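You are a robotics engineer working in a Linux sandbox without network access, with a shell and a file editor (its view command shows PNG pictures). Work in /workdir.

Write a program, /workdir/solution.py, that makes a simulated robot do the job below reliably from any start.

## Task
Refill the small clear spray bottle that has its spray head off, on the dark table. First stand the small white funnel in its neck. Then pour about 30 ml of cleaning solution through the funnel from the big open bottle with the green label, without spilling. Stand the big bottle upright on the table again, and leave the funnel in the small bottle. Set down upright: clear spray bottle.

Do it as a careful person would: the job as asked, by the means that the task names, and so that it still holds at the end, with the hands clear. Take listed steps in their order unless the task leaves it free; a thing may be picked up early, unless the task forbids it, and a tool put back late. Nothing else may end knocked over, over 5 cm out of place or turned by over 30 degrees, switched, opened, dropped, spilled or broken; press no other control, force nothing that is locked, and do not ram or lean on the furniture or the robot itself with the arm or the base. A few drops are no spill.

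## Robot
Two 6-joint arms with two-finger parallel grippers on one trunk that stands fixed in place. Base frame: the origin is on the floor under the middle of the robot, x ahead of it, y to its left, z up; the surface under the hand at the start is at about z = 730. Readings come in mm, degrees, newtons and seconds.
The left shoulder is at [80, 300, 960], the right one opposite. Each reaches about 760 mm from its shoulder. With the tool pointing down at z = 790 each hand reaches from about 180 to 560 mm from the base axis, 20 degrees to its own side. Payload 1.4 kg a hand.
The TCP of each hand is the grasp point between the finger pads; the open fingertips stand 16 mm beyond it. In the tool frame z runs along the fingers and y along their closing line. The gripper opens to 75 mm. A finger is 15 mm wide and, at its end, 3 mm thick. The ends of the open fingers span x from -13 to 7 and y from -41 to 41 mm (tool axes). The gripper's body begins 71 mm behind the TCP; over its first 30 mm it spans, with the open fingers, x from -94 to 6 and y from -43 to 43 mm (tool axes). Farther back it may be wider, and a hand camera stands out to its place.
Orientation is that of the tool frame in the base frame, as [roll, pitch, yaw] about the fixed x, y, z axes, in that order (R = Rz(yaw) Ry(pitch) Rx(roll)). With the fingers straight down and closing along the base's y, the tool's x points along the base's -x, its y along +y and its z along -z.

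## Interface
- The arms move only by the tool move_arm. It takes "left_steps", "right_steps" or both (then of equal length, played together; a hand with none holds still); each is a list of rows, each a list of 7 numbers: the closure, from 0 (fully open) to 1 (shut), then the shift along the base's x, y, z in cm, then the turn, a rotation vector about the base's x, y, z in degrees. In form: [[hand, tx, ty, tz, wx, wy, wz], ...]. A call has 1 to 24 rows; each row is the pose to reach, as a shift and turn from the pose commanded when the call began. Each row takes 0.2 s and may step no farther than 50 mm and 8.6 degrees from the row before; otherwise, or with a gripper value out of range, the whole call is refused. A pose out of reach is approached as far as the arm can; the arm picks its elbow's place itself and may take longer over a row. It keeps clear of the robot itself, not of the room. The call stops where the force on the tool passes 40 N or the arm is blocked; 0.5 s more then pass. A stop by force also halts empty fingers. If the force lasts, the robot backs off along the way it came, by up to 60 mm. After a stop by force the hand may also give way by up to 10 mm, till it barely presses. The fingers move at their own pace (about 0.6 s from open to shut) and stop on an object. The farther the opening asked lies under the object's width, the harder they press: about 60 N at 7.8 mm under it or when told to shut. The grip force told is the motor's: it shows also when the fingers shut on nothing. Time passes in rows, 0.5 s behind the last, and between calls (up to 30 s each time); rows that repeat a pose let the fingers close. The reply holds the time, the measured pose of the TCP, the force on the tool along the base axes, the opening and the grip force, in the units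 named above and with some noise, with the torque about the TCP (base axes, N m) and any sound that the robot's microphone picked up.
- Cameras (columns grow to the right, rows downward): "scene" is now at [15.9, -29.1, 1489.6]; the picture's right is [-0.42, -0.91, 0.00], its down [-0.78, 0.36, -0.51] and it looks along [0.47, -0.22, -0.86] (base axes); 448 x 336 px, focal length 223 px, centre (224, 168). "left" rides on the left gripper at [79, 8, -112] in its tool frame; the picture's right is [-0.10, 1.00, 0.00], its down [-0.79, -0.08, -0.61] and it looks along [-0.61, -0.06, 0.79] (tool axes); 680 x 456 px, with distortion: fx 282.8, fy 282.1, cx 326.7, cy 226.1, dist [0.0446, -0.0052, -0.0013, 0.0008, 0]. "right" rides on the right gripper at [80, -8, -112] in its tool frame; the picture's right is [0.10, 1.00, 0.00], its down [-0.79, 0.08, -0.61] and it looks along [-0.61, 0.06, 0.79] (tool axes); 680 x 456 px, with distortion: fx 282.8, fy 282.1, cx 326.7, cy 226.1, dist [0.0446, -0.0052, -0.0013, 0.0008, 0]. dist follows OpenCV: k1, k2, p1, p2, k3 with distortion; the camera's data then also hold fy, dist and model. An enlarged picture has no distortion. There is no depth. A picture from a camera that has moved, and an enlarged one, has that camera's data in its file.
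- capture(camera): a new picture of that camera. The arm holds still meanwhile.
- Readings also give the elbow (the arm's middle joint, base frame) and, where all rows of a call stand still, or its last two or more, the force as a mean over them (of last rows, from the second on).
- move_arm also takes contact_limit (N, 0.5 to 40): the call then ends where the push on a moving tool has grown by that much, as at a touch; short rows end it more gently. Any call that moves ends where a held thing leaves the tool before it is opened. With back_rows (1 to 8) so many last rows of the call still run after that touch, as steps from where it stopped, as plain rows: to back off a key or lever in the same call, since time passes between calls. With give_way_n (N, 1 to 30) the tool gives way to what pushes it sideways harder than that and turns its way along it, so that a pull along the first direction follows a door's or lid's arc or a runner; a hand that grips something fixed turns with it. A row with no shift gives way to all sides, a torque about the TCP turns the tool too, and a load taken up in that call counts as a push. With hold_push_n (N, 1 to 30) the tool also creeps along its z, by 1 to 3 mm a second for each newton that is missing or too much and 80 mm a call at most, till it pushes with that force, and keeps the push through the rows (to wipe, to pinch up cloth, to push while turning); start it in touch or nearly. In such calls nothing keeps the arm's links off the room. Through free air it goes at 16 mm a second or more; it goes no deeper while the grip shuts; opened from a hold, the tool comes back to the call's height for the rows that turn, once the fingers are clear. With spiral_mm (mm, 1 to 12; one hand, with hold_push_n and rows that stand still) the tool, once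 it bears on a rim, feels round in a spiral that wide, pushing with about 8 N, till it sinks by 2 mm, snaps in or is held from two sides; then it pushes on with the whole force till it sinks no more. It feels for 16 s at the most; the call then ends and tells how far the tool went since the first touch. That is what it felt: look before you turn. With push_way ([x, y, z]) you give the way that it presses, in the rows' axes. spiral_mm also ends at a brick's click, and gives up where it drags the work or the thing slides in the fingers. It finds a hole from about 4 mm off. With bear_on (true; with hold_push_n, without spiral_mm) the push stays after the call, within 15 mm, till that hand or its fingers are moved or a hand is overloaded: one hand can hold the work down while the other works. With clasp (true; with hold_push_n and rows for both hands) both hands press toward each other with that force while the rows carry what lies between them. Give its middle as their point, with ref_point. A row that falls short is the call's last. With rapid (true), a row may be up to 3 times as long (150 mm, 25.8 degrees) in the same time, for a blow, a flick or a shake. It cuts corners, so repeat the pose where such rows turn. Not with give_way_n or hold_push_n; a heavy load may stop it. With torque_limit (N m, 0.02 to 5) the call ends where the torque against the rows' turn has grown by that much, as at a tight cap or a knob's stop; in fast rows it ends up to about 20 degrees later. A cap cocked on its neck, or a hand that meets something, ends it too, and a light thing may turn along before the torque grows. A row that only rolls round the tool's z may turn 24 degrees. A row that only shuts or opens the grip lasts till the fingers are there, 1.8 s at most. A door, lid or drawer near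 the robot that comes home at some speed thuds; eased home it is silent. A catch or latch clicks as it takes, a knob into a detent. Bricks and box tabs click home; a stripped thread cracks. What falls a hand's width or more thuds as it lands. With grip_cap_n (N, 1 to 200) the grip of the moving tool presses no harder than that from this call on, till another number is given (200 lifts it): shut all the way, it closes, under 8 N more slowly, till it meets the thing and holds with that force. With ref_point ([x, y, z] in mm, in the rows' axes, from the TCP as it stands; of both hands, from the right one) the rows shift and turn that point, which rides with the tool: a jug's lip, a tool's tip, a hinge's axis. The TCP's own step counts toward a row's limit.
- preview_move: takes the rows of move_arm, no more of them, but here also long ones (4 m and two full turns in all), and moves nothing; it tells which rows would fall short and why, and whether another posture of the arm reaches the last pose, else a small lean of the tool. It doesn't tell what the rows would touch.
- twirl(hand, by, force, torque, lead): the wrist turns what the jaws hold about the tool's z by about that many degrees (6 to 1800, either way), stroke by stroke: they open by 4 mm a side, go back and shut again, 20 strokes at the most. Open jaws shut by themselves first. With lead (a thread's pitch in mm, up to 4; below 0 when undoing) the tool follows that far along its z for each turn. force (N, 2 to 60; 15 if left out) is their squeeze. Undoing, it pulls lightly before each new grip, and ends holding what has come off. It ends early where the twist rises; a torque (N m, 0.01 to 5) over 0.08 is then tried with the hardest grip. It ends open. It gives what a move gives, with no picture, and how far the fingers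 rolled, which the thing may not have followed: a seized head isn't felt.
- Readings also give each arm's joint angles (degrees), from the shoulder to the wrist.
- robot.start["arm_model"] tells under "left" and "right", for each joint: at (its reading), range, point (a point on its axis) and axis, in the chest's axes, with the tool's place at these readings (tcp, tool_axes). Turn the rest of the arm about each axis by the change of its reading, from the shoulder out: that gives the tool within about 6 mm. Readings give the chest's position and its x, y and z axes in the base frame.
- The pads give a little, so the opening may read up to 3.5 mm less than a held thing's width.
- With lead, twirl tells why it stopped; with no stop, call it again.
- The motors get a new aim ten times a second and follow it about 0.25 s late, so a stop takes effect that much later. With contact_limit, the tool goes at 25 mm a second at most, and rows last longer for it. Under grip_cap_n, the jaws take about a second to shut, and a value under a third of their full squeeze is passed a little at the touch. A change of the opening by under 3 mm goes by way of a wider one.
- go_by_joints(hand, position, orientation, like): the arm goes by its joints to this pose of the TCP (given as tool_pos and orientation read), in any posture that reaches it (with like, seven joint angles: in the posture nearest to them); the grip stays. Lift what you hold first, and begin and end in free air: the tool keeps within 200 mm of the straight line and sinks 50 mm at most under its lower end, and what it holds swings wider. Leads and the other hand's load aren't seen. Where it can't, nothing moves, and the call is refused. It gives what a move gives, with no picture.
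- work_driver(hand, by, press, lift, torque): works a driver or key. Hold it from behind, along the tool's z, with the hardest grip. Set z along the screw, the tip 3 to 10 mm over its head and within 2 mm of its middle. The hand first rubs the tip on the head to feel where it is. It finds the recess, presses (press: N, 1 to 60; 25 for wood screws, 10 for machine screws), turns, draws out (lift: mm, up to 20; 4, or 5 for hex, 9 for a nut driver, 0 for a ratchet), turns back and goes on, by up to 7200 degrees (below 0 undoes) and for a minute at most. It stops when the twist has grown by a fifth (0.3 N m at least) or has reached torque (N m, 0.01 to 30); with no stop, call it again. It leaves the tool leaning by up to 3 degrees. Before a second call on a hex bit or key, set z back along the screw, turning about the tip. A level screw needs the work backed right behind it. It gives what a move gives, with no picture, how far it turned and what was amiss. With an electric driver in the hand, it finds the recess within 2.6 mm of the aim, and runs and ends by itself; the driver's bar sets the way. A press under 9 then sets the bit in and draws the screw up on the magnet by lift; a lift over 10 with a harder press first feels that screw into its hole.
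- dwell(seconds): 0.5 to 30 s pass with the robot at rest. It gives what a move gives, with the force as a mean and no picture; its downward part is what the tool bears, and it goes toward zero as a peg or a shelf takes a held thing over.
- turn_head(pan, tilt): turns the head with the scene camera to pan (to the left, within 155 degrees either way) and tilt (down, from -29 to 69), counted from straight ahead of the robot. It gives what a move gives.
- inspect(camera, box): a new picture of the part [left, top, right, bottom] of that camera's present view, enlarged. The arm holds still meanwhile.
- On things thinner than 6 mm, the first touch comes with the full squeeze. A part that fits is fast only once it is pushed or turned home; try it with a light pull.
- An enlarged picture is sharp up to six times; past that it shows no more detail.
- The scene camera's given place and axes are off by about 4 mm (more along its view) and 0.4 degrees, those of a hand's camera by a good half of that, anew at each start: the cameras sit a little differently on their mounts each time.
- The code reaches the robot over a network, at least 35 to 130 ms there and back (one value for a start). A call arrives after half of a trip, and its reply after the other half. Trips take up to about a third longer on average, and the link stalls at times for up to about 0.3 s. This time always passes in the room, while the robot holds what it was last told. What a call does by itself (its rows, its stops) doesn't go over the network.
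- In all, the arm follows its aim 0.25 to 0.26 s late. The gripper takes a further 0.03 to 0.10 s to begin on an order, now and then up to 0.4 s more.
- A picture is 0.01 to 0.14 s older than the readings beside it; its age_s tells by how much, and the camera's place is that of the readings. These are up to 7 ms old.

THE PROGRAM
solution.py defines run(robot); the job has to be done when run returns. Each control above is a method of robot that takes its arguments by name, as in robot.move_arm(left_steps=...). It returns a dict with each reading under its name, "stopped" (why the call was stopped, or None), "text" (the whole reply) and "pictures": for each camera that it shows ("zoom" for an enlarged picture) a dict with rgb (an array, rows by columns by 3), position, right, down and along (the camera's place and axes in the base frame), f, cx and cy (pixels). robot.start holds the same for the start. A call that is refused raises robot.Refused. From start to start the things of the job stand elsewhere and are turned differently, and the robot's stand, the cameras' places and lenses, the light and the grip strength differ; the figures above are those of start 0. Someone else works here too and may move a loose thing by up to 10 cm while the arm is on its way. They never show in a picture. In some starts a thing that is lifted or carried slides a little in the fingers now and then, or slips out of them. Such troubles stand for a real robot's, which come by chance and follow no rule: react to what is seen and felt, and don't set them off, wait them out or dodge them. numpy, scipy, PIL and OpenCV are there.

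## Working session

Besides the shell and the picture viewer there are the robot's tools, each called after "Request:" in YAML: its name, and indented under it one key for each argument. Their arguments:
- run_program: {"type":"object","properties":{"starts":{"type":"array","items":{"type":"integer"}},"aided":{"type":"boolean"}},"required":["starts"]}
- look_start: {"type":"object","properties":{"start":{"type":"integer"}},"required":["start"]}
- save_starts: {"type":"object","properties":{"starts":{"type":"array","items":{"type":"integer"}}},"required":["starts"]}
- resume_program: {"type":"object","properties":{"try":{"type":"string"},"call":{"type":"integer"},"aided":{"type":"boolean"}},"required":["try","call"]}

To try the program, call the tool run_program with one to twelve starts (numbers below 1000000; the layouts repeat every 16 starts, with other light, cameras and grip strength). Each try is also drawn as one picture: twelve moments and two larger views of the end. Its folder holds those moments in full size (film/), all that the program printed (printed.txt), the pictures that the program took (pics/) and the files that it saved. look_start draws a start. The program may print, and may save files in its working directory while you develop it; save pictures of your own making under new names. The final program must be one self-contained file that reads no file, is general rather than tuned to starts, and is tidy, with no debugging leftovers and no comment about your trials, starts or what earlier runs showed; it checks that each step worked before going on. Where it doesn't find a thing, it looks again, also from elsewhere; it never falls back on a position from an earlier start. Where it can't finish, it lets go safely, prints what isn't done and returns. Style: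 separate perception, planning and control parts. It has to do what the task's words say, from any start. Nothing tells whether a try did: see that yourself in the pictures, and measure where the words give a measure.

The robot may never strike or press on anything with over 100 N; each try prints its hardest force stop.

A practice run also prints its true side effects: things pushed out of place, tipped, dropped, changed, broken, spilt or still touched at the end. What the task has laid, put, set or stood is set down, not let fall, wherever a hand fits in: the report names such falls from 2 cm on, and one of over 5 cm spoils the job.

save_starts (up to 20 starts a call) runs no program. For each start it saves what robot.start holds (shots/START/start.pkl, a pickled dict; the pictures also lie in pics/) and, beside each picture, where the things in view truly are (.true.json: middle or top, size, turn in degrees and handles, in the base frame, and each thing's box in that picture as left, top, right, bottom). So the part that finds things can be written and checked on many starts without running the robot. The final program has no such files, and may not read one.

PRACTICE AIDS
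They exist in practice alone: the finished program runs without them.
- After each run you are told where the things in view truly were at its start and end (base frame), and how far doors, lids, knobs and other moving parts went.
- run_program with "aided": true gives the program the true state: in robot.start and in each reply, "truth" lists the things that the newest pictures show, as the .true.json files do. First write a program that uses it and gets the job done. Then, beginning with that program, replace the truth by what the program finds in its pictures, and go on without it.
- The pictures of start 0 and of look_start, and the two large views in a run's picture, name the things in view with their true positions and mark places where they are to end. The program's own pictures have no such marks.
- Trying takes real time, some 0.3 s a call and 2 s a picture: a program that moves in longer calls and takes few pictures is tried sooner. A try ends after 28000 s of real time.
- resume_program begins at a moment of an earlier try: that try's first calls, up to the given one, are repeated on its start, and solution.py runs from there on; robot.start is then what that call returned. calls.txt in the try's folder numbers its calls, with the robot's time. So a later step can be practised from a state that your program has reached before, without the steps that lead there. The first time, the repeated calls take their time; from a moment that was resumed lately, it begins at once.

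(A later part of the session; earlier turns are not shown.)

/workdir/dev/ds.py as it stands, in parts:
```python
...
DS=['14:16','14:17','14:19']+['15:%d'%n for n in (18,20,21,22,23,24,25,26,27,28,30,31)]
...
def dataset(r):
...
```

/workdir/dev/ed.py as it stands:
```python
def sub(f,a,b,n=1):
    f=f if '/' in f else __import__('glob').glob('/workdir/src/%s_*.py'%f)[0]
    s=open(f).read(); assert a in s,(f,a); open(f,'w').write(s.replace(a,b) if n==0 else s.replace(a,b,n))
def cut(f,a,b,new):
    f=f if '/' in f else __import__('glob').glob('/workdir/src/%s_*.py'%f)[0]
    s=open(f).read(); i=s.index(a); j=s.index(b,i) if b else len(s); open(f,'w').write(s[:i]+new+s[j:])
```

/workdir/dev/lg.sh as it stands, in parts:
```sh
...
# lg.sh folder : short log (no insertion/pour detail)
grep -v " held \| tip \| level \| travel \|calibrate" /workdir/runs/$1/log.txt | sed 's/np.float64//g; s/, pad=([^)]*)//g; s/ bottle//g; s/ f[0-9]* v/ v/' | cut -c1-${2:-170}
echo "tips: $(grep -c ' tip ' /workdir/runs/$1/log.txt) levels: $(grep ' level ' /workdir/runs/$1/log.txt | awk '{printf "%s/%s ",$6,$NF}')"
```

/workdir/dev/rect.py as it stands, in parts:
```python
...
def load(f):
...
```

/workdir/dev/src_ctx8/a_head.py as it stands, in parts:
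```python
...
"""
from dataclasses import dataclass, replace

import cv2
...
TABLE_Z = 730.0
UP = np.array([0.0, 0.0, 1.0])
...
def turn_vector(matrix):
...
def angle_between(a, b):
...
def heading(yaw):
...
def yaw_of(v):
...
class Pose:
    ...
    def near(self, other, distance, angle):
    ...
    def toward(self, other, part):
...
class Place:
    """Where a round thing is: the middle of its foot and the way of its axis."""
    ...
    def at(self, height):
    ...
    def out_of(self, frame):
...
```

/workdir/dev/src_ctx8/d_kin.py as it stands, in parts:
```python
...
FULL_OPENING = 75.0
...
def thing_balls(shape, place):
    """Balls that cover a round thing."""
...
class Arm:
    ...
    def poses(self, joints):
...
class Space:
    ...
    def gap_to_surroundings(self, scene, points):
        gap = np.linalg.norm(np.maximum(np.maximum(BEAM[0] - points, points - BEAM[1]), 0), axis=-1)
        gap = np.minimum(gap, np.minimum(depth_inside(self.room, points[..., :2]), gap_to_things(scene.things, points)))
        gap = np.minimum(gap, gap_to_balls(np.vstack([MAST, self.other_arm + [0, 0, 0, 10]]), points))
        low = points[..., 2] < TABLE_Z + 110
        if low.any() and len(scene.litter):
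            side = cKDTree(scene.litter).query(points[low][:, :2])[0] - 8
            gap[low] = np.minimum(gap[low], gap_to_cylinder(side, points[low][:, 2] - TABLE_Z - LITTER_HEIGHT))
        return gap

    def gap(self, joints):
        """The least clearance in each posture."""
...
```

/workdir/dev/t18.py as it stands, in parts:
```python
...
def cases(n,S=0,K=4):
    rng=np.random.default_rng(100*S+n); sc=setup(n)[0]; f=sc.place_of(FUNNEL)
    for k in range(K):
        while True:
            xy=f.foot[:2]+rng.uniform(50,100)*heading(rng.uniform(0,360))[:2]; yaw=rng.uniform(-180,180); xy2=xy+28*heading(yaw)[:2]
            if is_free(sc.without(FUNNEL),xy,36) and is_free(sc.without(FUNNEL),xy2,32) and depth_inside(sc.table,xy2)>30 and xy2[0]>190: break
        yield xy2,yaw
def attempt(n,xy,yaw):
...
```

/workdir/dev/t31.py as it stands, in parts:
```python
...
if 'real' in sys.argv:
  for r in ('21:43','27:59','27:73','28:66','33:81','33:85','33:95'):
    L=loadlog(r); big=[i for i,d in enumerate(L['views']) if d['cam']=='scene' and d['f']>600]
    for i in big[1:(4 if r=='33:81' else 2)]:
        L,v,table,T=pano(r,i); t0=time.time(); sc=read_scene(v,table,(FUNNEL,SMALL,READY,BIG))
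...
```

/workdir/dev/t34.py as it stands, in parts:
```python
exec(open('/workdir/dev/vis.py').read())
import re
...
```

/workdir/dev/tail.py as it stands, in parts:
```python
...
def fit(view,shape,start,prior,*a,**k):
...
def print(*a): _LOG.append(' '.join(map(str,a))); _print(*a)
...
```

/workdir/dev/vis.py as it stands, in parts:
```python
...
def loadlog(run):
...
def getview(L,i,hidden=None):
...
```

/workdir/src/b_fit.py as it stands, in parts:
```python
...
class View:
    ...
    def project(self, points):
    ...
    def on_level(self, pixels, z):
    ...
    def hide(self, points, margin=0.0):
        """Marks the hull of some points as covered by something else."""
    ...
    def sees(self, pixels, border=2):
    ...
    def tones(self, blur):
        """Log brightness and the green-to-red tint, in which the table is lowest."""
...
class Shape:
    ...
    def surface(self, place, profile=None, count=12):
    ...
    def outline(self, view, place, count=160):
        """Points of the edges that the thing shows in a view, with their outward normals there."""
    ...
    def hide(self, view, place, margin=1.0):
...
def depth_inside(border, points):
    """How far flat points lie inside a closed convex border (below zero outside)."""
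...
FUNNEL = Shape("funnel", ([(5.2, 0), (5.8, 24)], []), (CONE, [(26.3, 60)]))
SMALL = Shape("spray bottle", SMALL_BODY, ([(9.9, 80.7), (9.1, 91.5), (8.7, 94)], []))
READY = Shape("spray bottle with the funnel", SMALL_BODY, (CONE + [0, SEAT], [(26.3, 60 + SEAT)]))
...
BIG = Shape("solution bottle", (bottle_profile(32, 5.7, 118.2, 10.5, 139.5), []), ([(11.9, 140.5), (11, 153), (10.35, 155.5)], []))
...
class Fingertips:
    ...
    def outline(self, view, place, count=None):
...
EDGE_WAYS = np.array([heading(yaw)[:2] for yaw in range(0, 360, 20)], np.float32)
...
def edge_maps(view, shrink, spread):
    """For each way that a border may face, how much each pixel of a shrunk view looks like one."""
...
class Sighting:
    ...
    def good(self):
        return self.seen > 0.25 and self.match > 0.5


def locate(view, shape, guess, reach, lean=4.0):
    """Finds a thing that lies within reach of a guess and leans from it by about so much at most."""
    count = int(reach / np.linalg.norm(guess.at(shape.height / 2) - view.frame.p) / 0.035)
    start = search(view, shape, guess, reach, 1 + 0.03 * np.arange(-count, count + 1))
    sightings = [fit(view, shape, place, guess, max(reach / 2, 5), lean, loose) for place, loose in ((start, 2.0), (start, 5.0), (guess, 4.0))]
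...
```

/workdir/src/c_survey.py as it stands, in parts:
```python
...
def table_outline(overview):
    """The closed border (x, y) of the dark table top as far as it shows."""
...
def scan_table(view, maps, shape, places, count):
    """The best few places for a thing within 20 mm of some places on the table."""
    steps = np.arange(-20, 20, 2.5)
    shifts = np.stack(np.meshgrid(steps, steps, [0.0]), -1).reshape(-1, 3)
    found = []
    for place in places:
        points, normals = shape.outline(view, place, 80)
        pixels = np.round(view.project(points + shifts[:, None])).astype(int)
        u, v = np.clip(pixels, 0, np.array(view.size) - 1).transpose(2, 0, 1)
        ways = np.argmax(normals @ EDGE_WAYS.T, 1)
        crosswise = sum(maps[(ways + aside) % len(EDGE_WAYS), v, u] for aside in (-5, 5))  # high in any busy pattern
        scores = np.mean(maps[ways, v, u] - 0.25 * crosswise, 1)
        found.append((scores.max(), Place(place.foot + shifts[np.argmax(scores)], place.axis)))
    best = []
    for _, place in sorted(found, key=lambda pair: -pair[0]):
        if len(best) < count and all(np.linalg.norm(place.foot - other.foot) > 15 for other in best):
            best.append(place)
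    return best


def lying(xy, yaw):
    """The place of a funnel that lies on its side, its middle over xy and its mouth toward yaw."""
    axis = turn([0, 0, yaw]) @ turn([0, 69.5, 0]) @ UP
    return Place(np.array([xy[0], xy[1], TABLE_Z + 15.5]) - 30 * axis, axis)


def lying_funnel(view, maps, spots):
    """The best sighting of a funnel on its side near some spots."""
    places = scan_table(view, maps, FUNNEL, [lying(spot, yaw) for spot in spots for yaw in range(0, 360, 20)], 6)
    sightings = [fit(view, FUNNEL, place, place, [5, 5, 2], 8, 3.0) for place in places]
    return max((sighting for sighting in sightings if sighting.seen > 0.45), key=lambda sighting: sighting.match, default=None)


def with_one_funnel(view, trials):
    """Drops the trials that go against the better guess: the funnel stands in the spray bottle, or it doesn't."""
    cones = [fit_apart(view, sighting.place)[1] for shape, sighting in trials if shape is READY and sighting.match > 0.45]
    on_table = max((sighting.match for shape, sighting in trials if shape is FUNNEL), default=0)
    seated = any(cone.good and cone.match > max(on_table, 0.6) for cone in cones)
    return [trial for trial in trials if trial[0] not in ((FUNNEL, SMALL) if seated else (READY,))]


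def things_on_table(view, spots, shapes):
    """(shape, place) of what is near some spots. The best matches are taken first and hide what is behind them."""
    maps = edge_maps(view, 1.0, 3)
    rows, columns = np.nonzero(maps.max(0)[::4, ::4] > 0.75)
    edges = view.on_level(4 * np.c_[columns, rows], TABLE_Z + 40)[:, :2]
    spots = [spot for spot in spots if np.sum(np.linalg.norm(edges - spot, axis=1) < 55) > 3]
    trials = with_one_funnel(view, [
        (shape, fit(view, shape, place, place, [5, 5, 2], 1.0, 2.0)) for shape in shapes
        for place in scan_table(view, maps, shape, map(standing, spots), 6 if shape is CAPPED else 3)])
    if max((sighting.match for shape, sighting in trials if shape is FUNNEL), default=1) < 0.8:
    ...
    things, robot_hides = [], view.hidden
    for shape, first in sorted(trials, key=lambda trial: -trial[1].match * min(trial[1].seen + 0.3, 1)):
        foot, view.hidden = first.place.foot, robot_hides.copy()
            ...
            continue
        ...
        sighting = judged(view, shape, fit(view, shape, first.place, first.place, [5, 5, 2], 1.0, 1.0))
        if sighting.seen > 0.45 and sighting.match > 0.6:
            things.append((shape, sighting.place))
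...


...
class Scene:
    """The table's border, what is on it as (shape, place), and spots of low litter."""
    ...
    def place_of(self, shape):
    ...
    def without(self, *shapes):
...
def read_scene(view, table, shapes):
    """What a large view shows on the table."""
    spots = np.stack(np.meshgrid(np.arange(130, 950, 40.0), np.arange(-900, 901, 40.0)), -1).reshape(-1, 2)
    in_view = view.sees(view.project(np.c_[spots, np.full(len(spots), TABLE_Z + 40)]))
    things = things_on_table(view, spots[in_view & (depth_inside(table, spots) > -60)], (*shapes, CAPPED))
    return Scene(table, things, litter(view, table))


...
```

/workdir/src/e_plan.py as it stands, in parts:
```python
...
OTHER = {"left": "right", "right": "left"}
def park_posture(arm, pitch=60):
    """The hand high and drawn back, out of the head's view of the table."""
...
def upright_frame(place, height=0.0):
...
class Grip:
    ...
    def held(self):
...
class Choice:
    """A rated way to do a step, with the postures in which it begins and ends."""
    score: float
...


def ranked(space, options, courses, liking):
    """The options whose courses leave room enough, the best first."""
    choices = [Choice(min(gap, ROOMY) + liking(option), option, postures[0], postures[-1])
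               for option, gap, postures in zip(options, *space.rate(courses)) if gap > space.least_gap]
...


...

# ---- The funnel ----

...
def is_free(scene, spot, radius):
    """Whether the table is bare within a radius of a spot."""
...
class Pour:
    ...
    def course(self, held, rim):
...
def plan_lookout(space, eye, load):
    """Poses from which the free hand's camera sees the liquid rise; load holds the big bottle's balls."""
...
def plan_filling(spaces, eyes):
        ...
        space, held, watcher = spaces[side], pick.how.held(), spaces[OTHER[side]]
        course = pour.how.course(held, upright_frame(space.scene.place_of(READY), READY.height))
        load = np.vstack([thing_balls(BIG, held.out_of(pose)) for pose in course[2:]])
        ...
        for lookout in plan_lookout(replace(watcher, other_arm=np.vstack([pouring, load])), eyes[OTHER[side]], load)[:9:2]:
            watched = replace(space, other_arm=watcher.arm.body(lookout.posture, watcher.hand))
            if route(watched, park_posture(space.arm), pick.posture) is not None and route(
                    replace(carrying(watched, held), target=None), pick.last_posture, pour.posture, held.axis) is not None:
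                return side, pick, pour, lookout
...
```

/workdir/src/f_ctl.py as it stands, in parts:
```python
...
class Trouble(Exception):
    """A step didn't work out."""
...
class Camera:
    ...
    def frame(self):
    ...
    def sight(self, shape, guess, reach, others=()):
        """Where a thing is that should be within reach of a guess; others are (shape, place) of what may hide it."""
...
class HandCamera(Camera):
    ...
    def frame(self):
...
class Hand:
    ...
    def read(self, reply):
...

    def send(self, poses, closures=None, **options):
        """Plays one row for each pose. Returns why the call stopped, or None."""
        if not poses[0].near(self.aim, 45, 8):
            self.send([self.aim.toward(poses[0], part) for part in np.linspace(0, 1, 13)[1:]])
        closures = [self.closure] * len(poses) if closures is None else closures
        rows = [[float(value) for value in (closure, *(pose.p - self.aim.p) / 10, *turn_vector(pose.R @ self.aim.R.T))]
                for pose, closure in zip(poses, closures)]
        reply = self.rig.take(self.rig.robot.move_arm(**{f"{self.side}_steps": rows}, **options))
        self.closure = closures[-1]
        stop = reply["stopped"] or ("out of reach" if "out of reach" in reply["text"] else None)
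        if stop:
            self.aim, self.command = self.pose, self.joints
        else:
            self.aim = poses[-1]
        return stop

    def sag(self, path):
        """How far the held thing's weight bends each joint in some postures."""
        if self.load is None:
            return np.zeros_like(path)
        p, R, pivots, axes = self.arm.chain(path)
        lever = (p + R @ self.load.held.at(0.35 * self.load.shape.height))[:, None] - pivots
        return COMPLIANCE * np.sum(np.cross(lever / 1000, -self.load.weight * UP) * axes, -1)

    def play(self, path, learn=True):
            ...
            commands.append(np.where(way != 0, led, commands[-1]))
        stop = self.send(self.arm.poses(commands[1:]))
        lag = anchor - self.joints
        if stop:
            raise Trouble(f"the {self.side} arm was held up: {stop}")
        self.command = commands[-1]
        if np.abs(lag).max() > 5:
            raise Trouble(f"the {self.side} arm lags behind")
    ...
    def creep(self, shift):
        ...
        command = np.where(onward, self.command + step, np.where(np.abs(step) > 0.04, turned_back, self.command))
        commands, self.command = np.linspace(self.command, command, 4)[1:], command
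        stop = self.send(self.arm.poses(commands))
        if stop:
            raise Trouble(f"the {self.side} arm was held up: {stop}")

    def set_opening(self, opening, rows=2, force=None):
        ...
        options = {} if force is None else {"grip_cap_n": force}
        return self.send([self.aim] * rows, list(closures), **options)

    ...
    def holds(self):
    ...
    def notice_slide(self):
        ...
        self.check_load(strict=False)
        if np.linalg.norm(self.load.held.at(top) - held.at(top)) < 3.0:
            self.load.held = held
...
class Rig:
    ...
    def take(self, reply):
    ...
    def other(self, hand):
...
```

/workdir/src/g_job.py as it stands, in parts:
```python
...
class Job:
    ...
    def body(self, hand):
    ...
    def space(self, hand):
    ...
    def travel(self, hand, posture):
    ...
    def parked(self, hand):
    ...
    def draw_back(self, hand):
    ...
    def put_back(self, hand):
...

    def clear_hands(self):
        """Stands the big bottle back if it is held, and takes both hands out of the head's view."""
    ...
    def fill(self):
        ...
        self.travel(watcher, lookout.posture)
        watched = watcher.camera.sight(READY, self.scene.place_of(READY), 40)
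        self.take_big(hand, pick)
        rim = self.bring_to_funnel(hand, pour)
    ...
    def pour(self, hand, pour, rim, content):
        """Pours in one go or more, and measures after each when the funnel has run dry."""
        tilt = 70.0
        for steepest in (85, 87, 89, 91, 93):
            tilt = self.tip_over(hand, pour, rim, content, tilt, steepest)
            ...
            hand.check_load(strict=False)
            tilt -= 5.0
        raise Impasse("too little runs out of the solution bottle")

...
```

```bash
cd /workdir; cat > dev/t30.py <<'E'
exec(open('/workdir/dev/vis.py').read())
L=loadlog('34:81'); table=table_outline(getview(L,0))
view=getview(L,7,[F for F in L['fits'] if F['view']==7][0]['hidden'])
for F in L['fits']:
    if F['view']==7 and F['shape']=='funnel': print(F['foot']+30*F['axis'],F['axis'],round(F['seen'],2),round(F['match'],2))
maps=edge_maps(view,1.0,3)
for p in scan_table(view,maps,FUNNEL,[lying(s,y) for s in [(170,-180),(210,-180)] for y in range(0,360,20)],3):
    P,N=FUNNEL.outline(view,p,80); u=np.round(view.project(P)).astype(int); s=fit(view,FUNNEL,p,p,[5,5,2],8,3.0); w=np.argmax(N@EDGE_WAYS.T,1)
    print(p.at(30),yaw_of(p.axis),maps[w,u[:,1],u[:,0]].mean(),maps[(w+5)%18,u[:,1],u[:,0]].mean(),s.match,s.seen)
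E
python3 dev/t30.py
```

```text
[ 622.86 -261.67  759.83] [0. 0. 1.] 1.0 0.39
[ 659.4  -282.02  760.33] [-0. -0.  1.] 1.0 0.41
[ 400.07 -263.26  760.15] [-0.  0.  1.] 1.0 0.39
[ 678.62 -291.15  746.24] [-0.41  0.87  0.27] 1.0 0.56
[ 770.71 -328.66  746.1 ] [-0.9   0.34  0.26] 1.0 0.35
[ 642.66 -300.03  745.45] [0.84 0.38 0.38] 1.0 0.5
[ 688.27 -272.06  745.61] [-0.93  0.    0.37] 1.0 0.46
[ 576.41 -305.68  745.57] [0.23 0.93 0.29] 1.0 0.46
[ 765.51 -337.71  745.98] [-0.78  0.56  0.27] 1.0 0.31
[ 678.62 -291.15  746.24] [-0.41  0.87  0.27] 0.0 0.0
[ 192.5 -182.5  745.5] 0.0 0.67505133 0.39058053 0.9759036302566528 0.6587301587301587
[ 197.5 -175.   745.5] -19.999999999999996 0.62512153 0.40606317 0.9756097793579102 0.656
[ 220.  -170.   745.5] -140.0 0.5683114 0.39039886 0.44107475876808167 0.7559055118110236
```

```bash
cd /workdir; python3 - <<'E'
exec(open('dev/ed.py').read())
cut('c','    best = []\n    for _, place in sorted(found','def lying(','''    best = []
    for _, place in sorted(found, key=lambda pair: -pair[0]):
        rivals = [other for other in best if np.linalg.norm(place.at(shape.height / 2) - other.at(shape.height / 2)) < 45]
        if len(rivals) < 2 and all(np.linalg.norm(place.foot - other.foot) > 15 for other in rivals):
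            best.append(place)
        if len(best) == count:
            break
    return best


def spots_near(view, marked, spots, height, reach, least):
    """Those of some spots near which, at a height over the table, more than a few marked pixels lie."""
    rows, columns = np.nonzero((marked & (view.hidden == 0))[::4, ::4])
    points = view.on_level(4 * np.c_[columns, rows], TABLE_Z + height)[:, :2]
    return [spot for spot in spots if np.sum(np.linalg.norm(points - spot, axis=1) < reach) > least]


''')
cut('c','def lying_funnel','def with_one_funnel','''def lying_funnel(view, maps, spots):
    """The best sighting of a funnel on its side near some spots."""
    bright = view.tones(1.5)[..., 0]
    spots = spots_near(view, bright > np.percentile(bright[view.hidden == 0], 15) + 0.7, spots, 20, 50, 8)
    places = scan_table(view, maps, FUNNEL, [lying(spot, yaw) for spot in spots for yaw in range(0, 360, 20)], 30)
    return max((fit(view, FUNNEL, place, place, [5, 5, 2], 8, 3.0) for place in places), key=lambda sighting: sighting.weight, default=None)


''')
cut('c','    rows, columns = np.nonzero(maps.max(0)','    trials = with_one','''    spots = spots_near(view, maps.max(0) > 0.75, spots, 40, 55, 3)
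''')
sub('c',"key=lambda trial: -trial[1].match * min(trial[1].seen + 0.3, 1))","key=lambda trial: -trial[1].weight)")
sub('c',"if sighting.seen > 0.45 and sighting.match > 0.6:","if sighting.seen > 0.3 and sighting.match > max(0.6, 1.1 - sighting.seen):")
sub('b','''        return self.seen > 0.25 and self.match > 0.5
''','''        return self.seen > 0.25 and self.match > 0.5

    @property
    def weight(self):
        """The match, marked down where much is hidden."""
        return self.match * min(self.seen + 0.3, 1)
''')
sub('c',"    in_view = view.sees(view.project(np.c_[spots, np.full(len(spots), TABLE_Z + 40)]))\n    things = things_on_table(view, spots[in_view & (depth_inside(table, spots) > -60)]","    things = things_on_table(view, spots[depth_inside(table, spots) > -60]")
E
cat >> dev/t31.py <<'E'
def paint(v,place,rng):
    big=4; col=np.array([172,172,150.])*rng.uniform(0.7,1.15); H=v.rgb.shape
    u=v.project(place.at(30)).astype(int); x0,y0=max(u[0]-70,0),max(u[1]-70,0); sub=v.rgb[y0:y0+140,x0:x0+140]; im=cv2.resize(sub,None,fx=big,fy=big)
    def poly(P,c): cv2.fillConvexPoly(im,cv2.convexHull(((v.project(P)-[x0,y0]+.5)*big).astype(np.int32)),tuple(map(float,c)))
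    for prof,_ in FUNNEL.parts: poly(FUNNEL.surface(place,prof,48),col*0.85)
    if (v.frame.p-place.foot)@place.axis>0: poly(FUNNEL.surface(place,[(26.2,60)],48),col); poly(FUNNEL.surface(place,[(25,60)],48),col*0.7)
    im=cv2.GaussianBlur(cv2.resize(im,sub.shape[1::-1],interpolation=cv2.INTER_AREA),(0,0),0.6); keep=v.hidden[y0:y0+140,x0:x0+140]>0
    sub[~keep]=im[~keep]
def moved_cases(sc,rng,K):
    f=sc.place_of(FUNNEL)
    for k in range(K):
        while True:
            a=rng.uniform(0,360); xy=f.foot[:2]+rng.uniform(70,125)*heading(a)[:2]; yaw=a+180+rng.uniform(-15,15)
            if is_free(sc.without(FUNNEL),xy,36) and is_free(sc.without(FUNNEL),xy+28*heading(a)[:2],12) and xy[0]>178 and xy[1]>-380: break
        yield xy,yaw
if 'syn' in sys.argv:
  SC=pickle.load(open('/workdir/dev/scenes.pkl','rb'))
  for r in DS[int(sys.argv[2])::2]:
    n=int(r[3:])%16; d=SC[n]; sc=Scene(d['table'],[(SH[a],Place(b,UP)) for a,b in d['things']],d['litter']); rng=np.random.default_rng(n)
    for xy,yaw in moved_cases(sc,rng,3):
        L,o,v,T=dataset(r); m=np.zeros_like(v.hidden); h=v.hidden; v.hidden=m; FUNNEL.hide(v,sc.place_of(FUNNEL),5); v.hidden=h
        v.rgb=cv2.inpaint(v.rgb.clip(0,255).astype('u1'),m,5,cv2.INPAINT_TELEA).astype(np.float32); paint(v,lying(xy,yaw),rng); v._tones={}
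        t0=time.time(); s=read_scene(v,d['table'],(FUNNEL,SMALL,READY,BIG)); p=s.place_of(FUNNEL)
        print(n,xy.round(),'%.0f'%yaw,'NONE' if p is None else 'err %.0f %.0f'%(np.linalg.norm(p.at(30)[:2]-xy),angle_between(p.axis,lying(xy,yaw).axis)),''.join(t.name[:2] for t,_ in s.things),'%.0fs'%(time.time()-t0),flush=True)
E
sed -i "s/'33:81','33:85','33:95'/'33:81','34:81'/; s/(4 if r=='33:81' else 2)/2/" dev/t31.py
export OMP_NUM_THREADS=1 OPENBLAS_NUM_THREADS=1; (python3 dev/t31.py syn 0 > /tmp/a.txt & python3 dev/t31.py syn 1 > /tmp/b.txt; wait); cat /tmp/a.txt /tmp/b.txt | paste - - | cut -c1-120;  python3 dev/t31.py real | sed 's/np.float64//g'
```

```text
Still running in the background as job /tmp/bash_jobs.1000/0704a5ea461b (pid 8251).
```

```bash
cat /tmp/bash_jobs.1000/0704a5ea461b/stdout /tmp/bash_jobs.1000/0704a5ea461b/stderr
```

```text
0 [ 322. -141.] 400 err 0 0 spsofucaca 31s	0 [516. -49.] 182 err 0 0 spsocafuca 31s
0 [484. -59.] 195 err 0 0 spsofucaca 29s	3 [439. 255.] 220 err 0 0 sospcacafu 20s
3 [291. 274.] 319 err 0 0 sofucaspca 20s	3 [303. 125.] 407 err 1 1 fusocaspca 19s
4 [438. -37.] 534 err 1 0 casospfuca 32s	4 [275. -60.] 408 err 0 0 casofuspca 32s
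4 [415. -75.] 506 err 0 0 casospfuca 30s	6 [196. -84.] 370 err 0 0 spsocafuca 23s
6 [387. -71.] 541 err 0 0 spsocacafu 23s	6 [ 250. -132.] 411 err 0 0 spsofucaca 25s
8 [207. 127.] 292 err 0 0 spsofucaca 27s	8 [328. -50.] 491 err 0 0 spsofucaca 26s
8 [340.  76.] 211 err 0 0 spsofucaca 28s	10 [606. -22.] 534 err 2 1 caspfucaso 25s
10 [450.  -6.] 370 err 1 0 caspcasofu 27s	10 [418.  55.] 343 err 1 0 caspcasofu 27s
12 [360. 319.] 261 err 0 0 spfusocaca 19s	12 [312. 264.] 311 err 0 0 spsocacafu 19s
12 [288. 177.] 368 err 1 0 spsocacafu 20s	15 [ 333. -321.] 425 err 1 0 socacaspfu 28s
15 [ 303. -248.] 392 err 0 0 sospcafuca 27s	15 [ 254. -181.] 353 err 0 1 sofuspcaca 30s
1 [ 194. -203.] 354 err 0 1 sofuspcaca 30s	1 [ 281. -108.] 302 err 0 0 sofuspcaca 27s
1 [ 248. -216.] 385 err 0 0 sofuspcaca 29s	2 [272. 114.] 284 err 1 0 spfusocaca 29s
2 [189. -37.] 387 err 0 0 spsocacafu 27s	2 [262. 133.] 281 err 1 0 spsofucaca 28s
5 [ 388. -109.] 279 err 0 0 spcacafuso 26s	5 [ 474. -160.] 211 err 0 1 spcafucaso 25s
5 [413. -87.] 279 err 0 0 spcafucaso 25s	7 [186. -17.] 413 err 0 0 sospcacafu 26s
7 [319. -36.] 475 err 0 0 sospfucaca 27s	7 [298. -34.] 480 err 0 0 sospfucaca 28s
9 [262. -66.] 496 err 0 0 spcafucaso 31s	9 [265. -38.] 509 err 0 0 spfucacaso 30s
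9 [267.  25.] 213 err 0 0 spcacafuso 29s	11 [656. 110.] 229 err 1 0 sospcacafu 32s
11 [662. 136.] 220 err 1 0 sospcacafu 33s	11 [688.   6.] 517 err 1 0 sospfucaca 29s
14 [ 379. -162.] 373 err 1 1 socaspcafu 31s	14 [493.  -8.] 276 err 0 0 sofucaspca 31s
14 [363. -85.] 348 NONE socaspca 32s	
21:43 7 [('spray bo', [567.0, -75.0], (1.0)), ('funnel', [656.0, -29.0], (0.4)), ('solution', [759.0, -224.0], (1.0))] [652.0, -37.0, 746.0] 33s
27:59 7 [('spray bo', [563.0, -87.0], (1.0)), ('solution', [753.0, -236.0], (1.0)), ('funnel', [685.0, -9.0], (0.4))] [684.0, -6.0, 746.0] 30s
27:73 7 [('spray bo', [481.0, -197.0], (1.0)), ('funnel', [244.0, -99.0], (0.4)), ('solution', [695.0, -336.0], (1.0))] [243.0, -96.0, 746.0] 35s
28:66 7 [('spray bo', [421.0, -78.0], (1.0)), ('funnel', [359.0, 78.0], (0.4)), ('solution', [778.0, -282.0], (1.0))] [359.0, 79.0, 746.0] 33s
33:81 7 [('solution', [676.0, -284.0], (1.0)), ('spray bo', [401.0, -244.0], (1.0)), ('funnel', [212.0, -254.0], (0.4))] [213.0, -254.0, 746.0] 35s
34:81 7 [('solution', [676.0, -284.0], (1.0)), ('funnel', [193.0, -180.0], (0.4)), ('spray bo', [401.0, -243.0], (1.0))] [194.0, -179.0, 746.0] 29s
```

```bash
cd /workdir; python3 - <<'E'
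exec(open('dev/ed.py').read())
sub('a',"from dataclasses import dataclass, replace\n","from contextlib import suppress\nfrom dataclasses import dataclass, replace\n")
cut('e','''    """A rated way to do a step''','def ranked','''    """A rated way to do a step, with the postures of its course."""
    score: float
    how: object
    postures: np.ndarray

    @property
    def posture(self):
        return self.postures[0]


''')
sub('e',"option, postures[0], postures[-1])","option, postures)")
sub('e',"pick.last_posture","pick.postures[-1]"); sub('g',"pick.last_posture","pick.postures[-1]")
cut('e','        course = pour.how.course(held, upright_frame(space.scene','            watched = replace','''        load = np.vstack([thing_balls(BIG, held.out_of(pose)) for pose in space.arm.poses(pour.postures[2:])])
        taking, pouring = (space.arm.body(choice.postures, space.hand) for choice in (pick, pour))
        lookouts = plan_lookout(replace(watcher, other_arm=np.vstack([pouring, load])), eyes[OTHER[side]], load)
        lookouts = [lookout for lookout in lookouts if replace(watcher, other_arm=taking).gap(lookout.postures)[0] > 18]
        for lookout in lookouts[:9:2]:
''')
sub('d',"self.other_arm + [0, 0, 0, 10]","self.other_arm + [0, 0, 0, 16]")
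cut('f','    def send(self','    def sag','''    def send(self, poses, closures=None, **options):
        """Plays one row for each pose. Where the robot won't go on, the hand goes back a little the way it came."""
        if not poses[0].near(self.aim, 45, 8):
            self.send([self.aim.toward(poses[0], part) for part in np.linspace(0, 1, 13)[1:]])
        way = [self.aim, *poses]
        reply = self.rows(poses, closures or [self.closure] * len(poses), **options)
        if reply["stopped"]:
            raise Trouble(f"the {self.side} arm was {reply['stopped']}")
        if "out of reach" in reply["text"]:
            self.rows([next((pose for pose in way if pose.near(self.pose, 40, 7)), self.pose)], [self.closure])
            self.command = self.joints
            raise Trouble(f"the {self.side} arm can't go on")

    def rows(self, poses, closures, **options):
        rows = [[float(value) for value in (closure, *(pose.p - self.aim.p) / 10, *turn_vector(pose.R @ self.aim.R.T))]
                for pose, closure in zip(poses, closures)]
        reply = self.rig.take(self.rig.robot.move_arm(**{f"{self.side}_steps": rows}, **options))
        self.aim, self.closure = poses[-1], closures[-1]
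        if reply["stopped"] or "out of reach" in reply["text"]:
            self.aim, self.command = self.pose, self.joints
        return reply

''')
sub('f','''        stop = self.send(self.arm.poses(commands[1:]))
        lag = anchor - self.joints
        if stop:
            raise Trouble(f"the {self.side} arm was held up: {stop}")
        self.command = commands[-1]
''','''        self.send(self.arm.poses(commands[1:]))
        self.command, lag = commands[-1], anchor - self.joints
''')
sub('f','''        commands, self.command = np.linspace(self.command, command, 4)[1:], command
        stop = self.send(self.arm.poses(commands))
        if stop:
            raise Trouble(f"the {self.side} arm was held up: {stop}")
''','''        self.send(self.arm.poses(np.linspace(self.command, command, 4)[1:]))
        self.command = command
''')
sub('f',"        return self.send([self.aim] * rows, list(closures), **options)","        self.send([self.aim] * rows, list(closures), **options)")
cut('g','    def clear_hands','    # ---- The funnel','''    def clear(self, hand):
        """Stands the big bottle back if this hand holds it, and takes the hand out of the head's view."""
        if hand.load and not hand.holds():
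            print(f"The {hand.load.shape.name} has slipped out of the fingers.")
            hand.load = None
        if hand.load and hand.load.shape is BIG:
            self.put_back(hand)
        if hand.load is None and hand.opening < FULL_OPENING - 3:
            hand.set_opening(FULL_OPENING)
        if not self.parked(hand):
            self.draw_back(hand)
            self.travel(hand, park_posture(hand.arm))

    def clear_hands(self):
        first, second = sorted(self.hands.values(), key=lambda hand: (hand.load is None, hand.pose.p[2]))
        with suppress(Trouble):  # the second hand may be in its way
            self.clear(first)
        self.clear(second)
        self.clear(first)

''')
sub('g',"        watched = watcher.camera.sight(READY, self.scene.place_of(READY), 40)\n","""        ready = self.scene.place_of(READY)
        watched = watcher.camera.sight(READY, ready, 15 + 0.12 * np.linalg.norm(ready.foot - watcher.camera.frame().p))
""")
sub('g',"for steepest in (85, 87, 89, 91, 93):","for steepest in range(86, 94):")
sub('g',"            tilt -= 5.0\n","            tilt = max(tilt - 5.0, 68.0)\n")
sub('f',"held.at(top)) < 3.0:","held.at(top)) < 4.0:")
E
grep -n "hold the\|stopped" runs/0[0-3]*/log.txt | grep -o "stopped[^;]*" | sed 's/[0-9]\+/N/g' | sort | uniq -c
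python3 - <<'E'
s=open('/workdir/dev/t18.py').read()
s=s.replace("xy=f.foot[:2]+rng.uniform(50,100)*heading(rng.uniform(0,360))[:2]; yaw=rng.uniform(-180,180); xy2=xy+28*heading(yaw)[:2]","a=rng.uniform(0,360); xy2=f.foot[:2]+rng.uniform(70,125)*heading(a)[:2]; yaw=(a+rng.uniform(-15,15))%360-180; xy=xy2+28*heading(a)[:2]")
s=s.replace("is_free(sc.without(FUNNEL),xy,36) and is_free(sc.without(FUNNEL),xy2,32) and depth_inside(sc.table,xy2)>30 and xy2[0]>190","is_free(sc.without(FUNNEL),xy,22) and is_free(sc.without(FUNNEL),xy2,36) and xy2[1]>-380 and xy2[0]>178")
open('/workdir/dev/t18.py','w').write(s)
E
cat > dev/t35.py <<'E'
exec(open('/workdir/dev/t18.py').read())
for xy,yaw in (((213,-254),20),((194,-179),-5),((180,-200),0),((200,-100),-30),((200,-20),0),((200,-300),30)): attempt(1,np.array(xy,float),yaw)
E
export OMP_NUM_THREADS=1 OPENBLAS_NUM_THREADS=1; (python3 dev/t35.py > /tmp/a.txt & timeout 500 python3 dev/t12.py > /tmp/b.txt; wait); cat /tmp/a.txt /tmp/b.txt | cut -c1-150
```

```text
      3 stopped in row N (right hand): the held thing left the tool
1 [ 213. -254.] yaw 20 gap 6 right 4(y20 p48 h57) 27(y0) 1s
1 [ 194. -179.] yaw -5 gap 6 right 2(y-5 p55 h57) 28(y15) 1s
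1 [ 180. -200.] yaw 0 gap 6 right -0(y0 p55 h57) 28(y15) 1s
1 [ 200. -100.] yaw -30 gap 6 right 1(y-30 p55 h57) 28(y15) 1s
1 [200. -20.] yaw 0 gap 6 right 0(y0 p48 h57) 27(y0) 1s
1 [ 200. -300.] yaw 30 gap 6 right -6(y20 p48 h57) 27(y0) 0s
0 right 27(y30 p70 h57) 28(y45) | left 21(y-35 p25 h78) 23(y-120 k-28) L30 az-90 el20 d270 3s 19s
1 right 27(y45 p70 h57) 28(y15) | right 20(y25 p25 h100) 26(y-90 k-15) L22 az150 el28 d420 2s 10s
2 right 27(y60 p70 h57) 28(y30) | right 12(y0 p17 h108) 26(y-30 k-15) L29 az75 el20 d420 2s 6s
3 right 25(y60 p55 h57) 28(y45) | left 21(y5 p25 h78) 23(y0 k28) L26 az-135 el28 d420 2s 9s
4 right 27(y45 p70 h57) 28(y0) | right 11(y5 p17 h108) 26(y-45 k-15) L23 az90 el20 d420 2s 6s
5 right 25(y15 p80 h57) 21(y75) | right 19(y-45 p25 h78) 23(y15 k28) L19 az135 el28 d520 2s 10s
6 right 24(y60 p80 h57) 27(y0) | right 20(y10 p33 h100) 18(y90 k15) L27 az90 el28 d420 2s 12s
7 right 27(y75 p70 h57) 28(y30) | right 21(y20 p25 h78) 26(y-45 k-15) L31 az90 el20 d420 2s 12s
8 right 27(y75 p70 h57) 28(y30) | right 21(y5 p25 h78) 26(y-45 k-15) L29 az75 el20 d420 3s 11s
9 SHIFT right 12(y-15 p120 h61) 25 (array([67.26, 58.15,  0.  ]), 0) | right 21(y5 p25 h78) 26(y-45 k-15) L28 az90 el20 d420 16s 11s
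10 right 26(y30 p62 h57) 28(y0) | right 18(y20 p25 h78) 23(y-45 k-28) L23 az90 el20 d420 3s 12s
11 right 23(y30 p48 h57) 28(y30) | right 2(y-20 p25 h100) 9(y-60 k-45) L23 az165 el28 d520 2s 8s
12 left 27(y-15 p70 h57) 27(y-15) | left 21(y0 p25 h78) 23(y15 k28) L31 az-120 el20 d420 3s 12s
14 right 27(y15 p70 h57) 28(y15) | right 20(y-20 p25 h78) 23(y-30 k-28) L26 az90 el20 d420 3s 11s
15 right 27(y15 p70 h57) 28(y-15) | right 20(y-20 p25 h78) 26(y-105 k-15) L19 az105 el20 d520 3s 14s
```

```bash
cd /workdir; ls; wc -l src/*.py; cat dev/build.sh
```

```text
__pycache__
dev
pics
runs
shots
solution.py
src
start0
  108 src/a_head.py
  335 src/b_fit.py
  157 src/c_survey.py
  234 src/d_kin.py
  320 src/e_plan.py
  300 src/f_ctl.py
  419 src/g_job.py
 1873 total
#!/bin/bash
# build.sh [extra files...] : dev build.  build.sh final : the clean program
cd /workdir
if [ "$1" = final ]; then cat src/[a-y]_*.py > solution.py; else cat src/[a-y]_*.py "$@" dev/tail.py > solution.py; fi
python3 -m py_compile solution.py && wc -l solution.py
```

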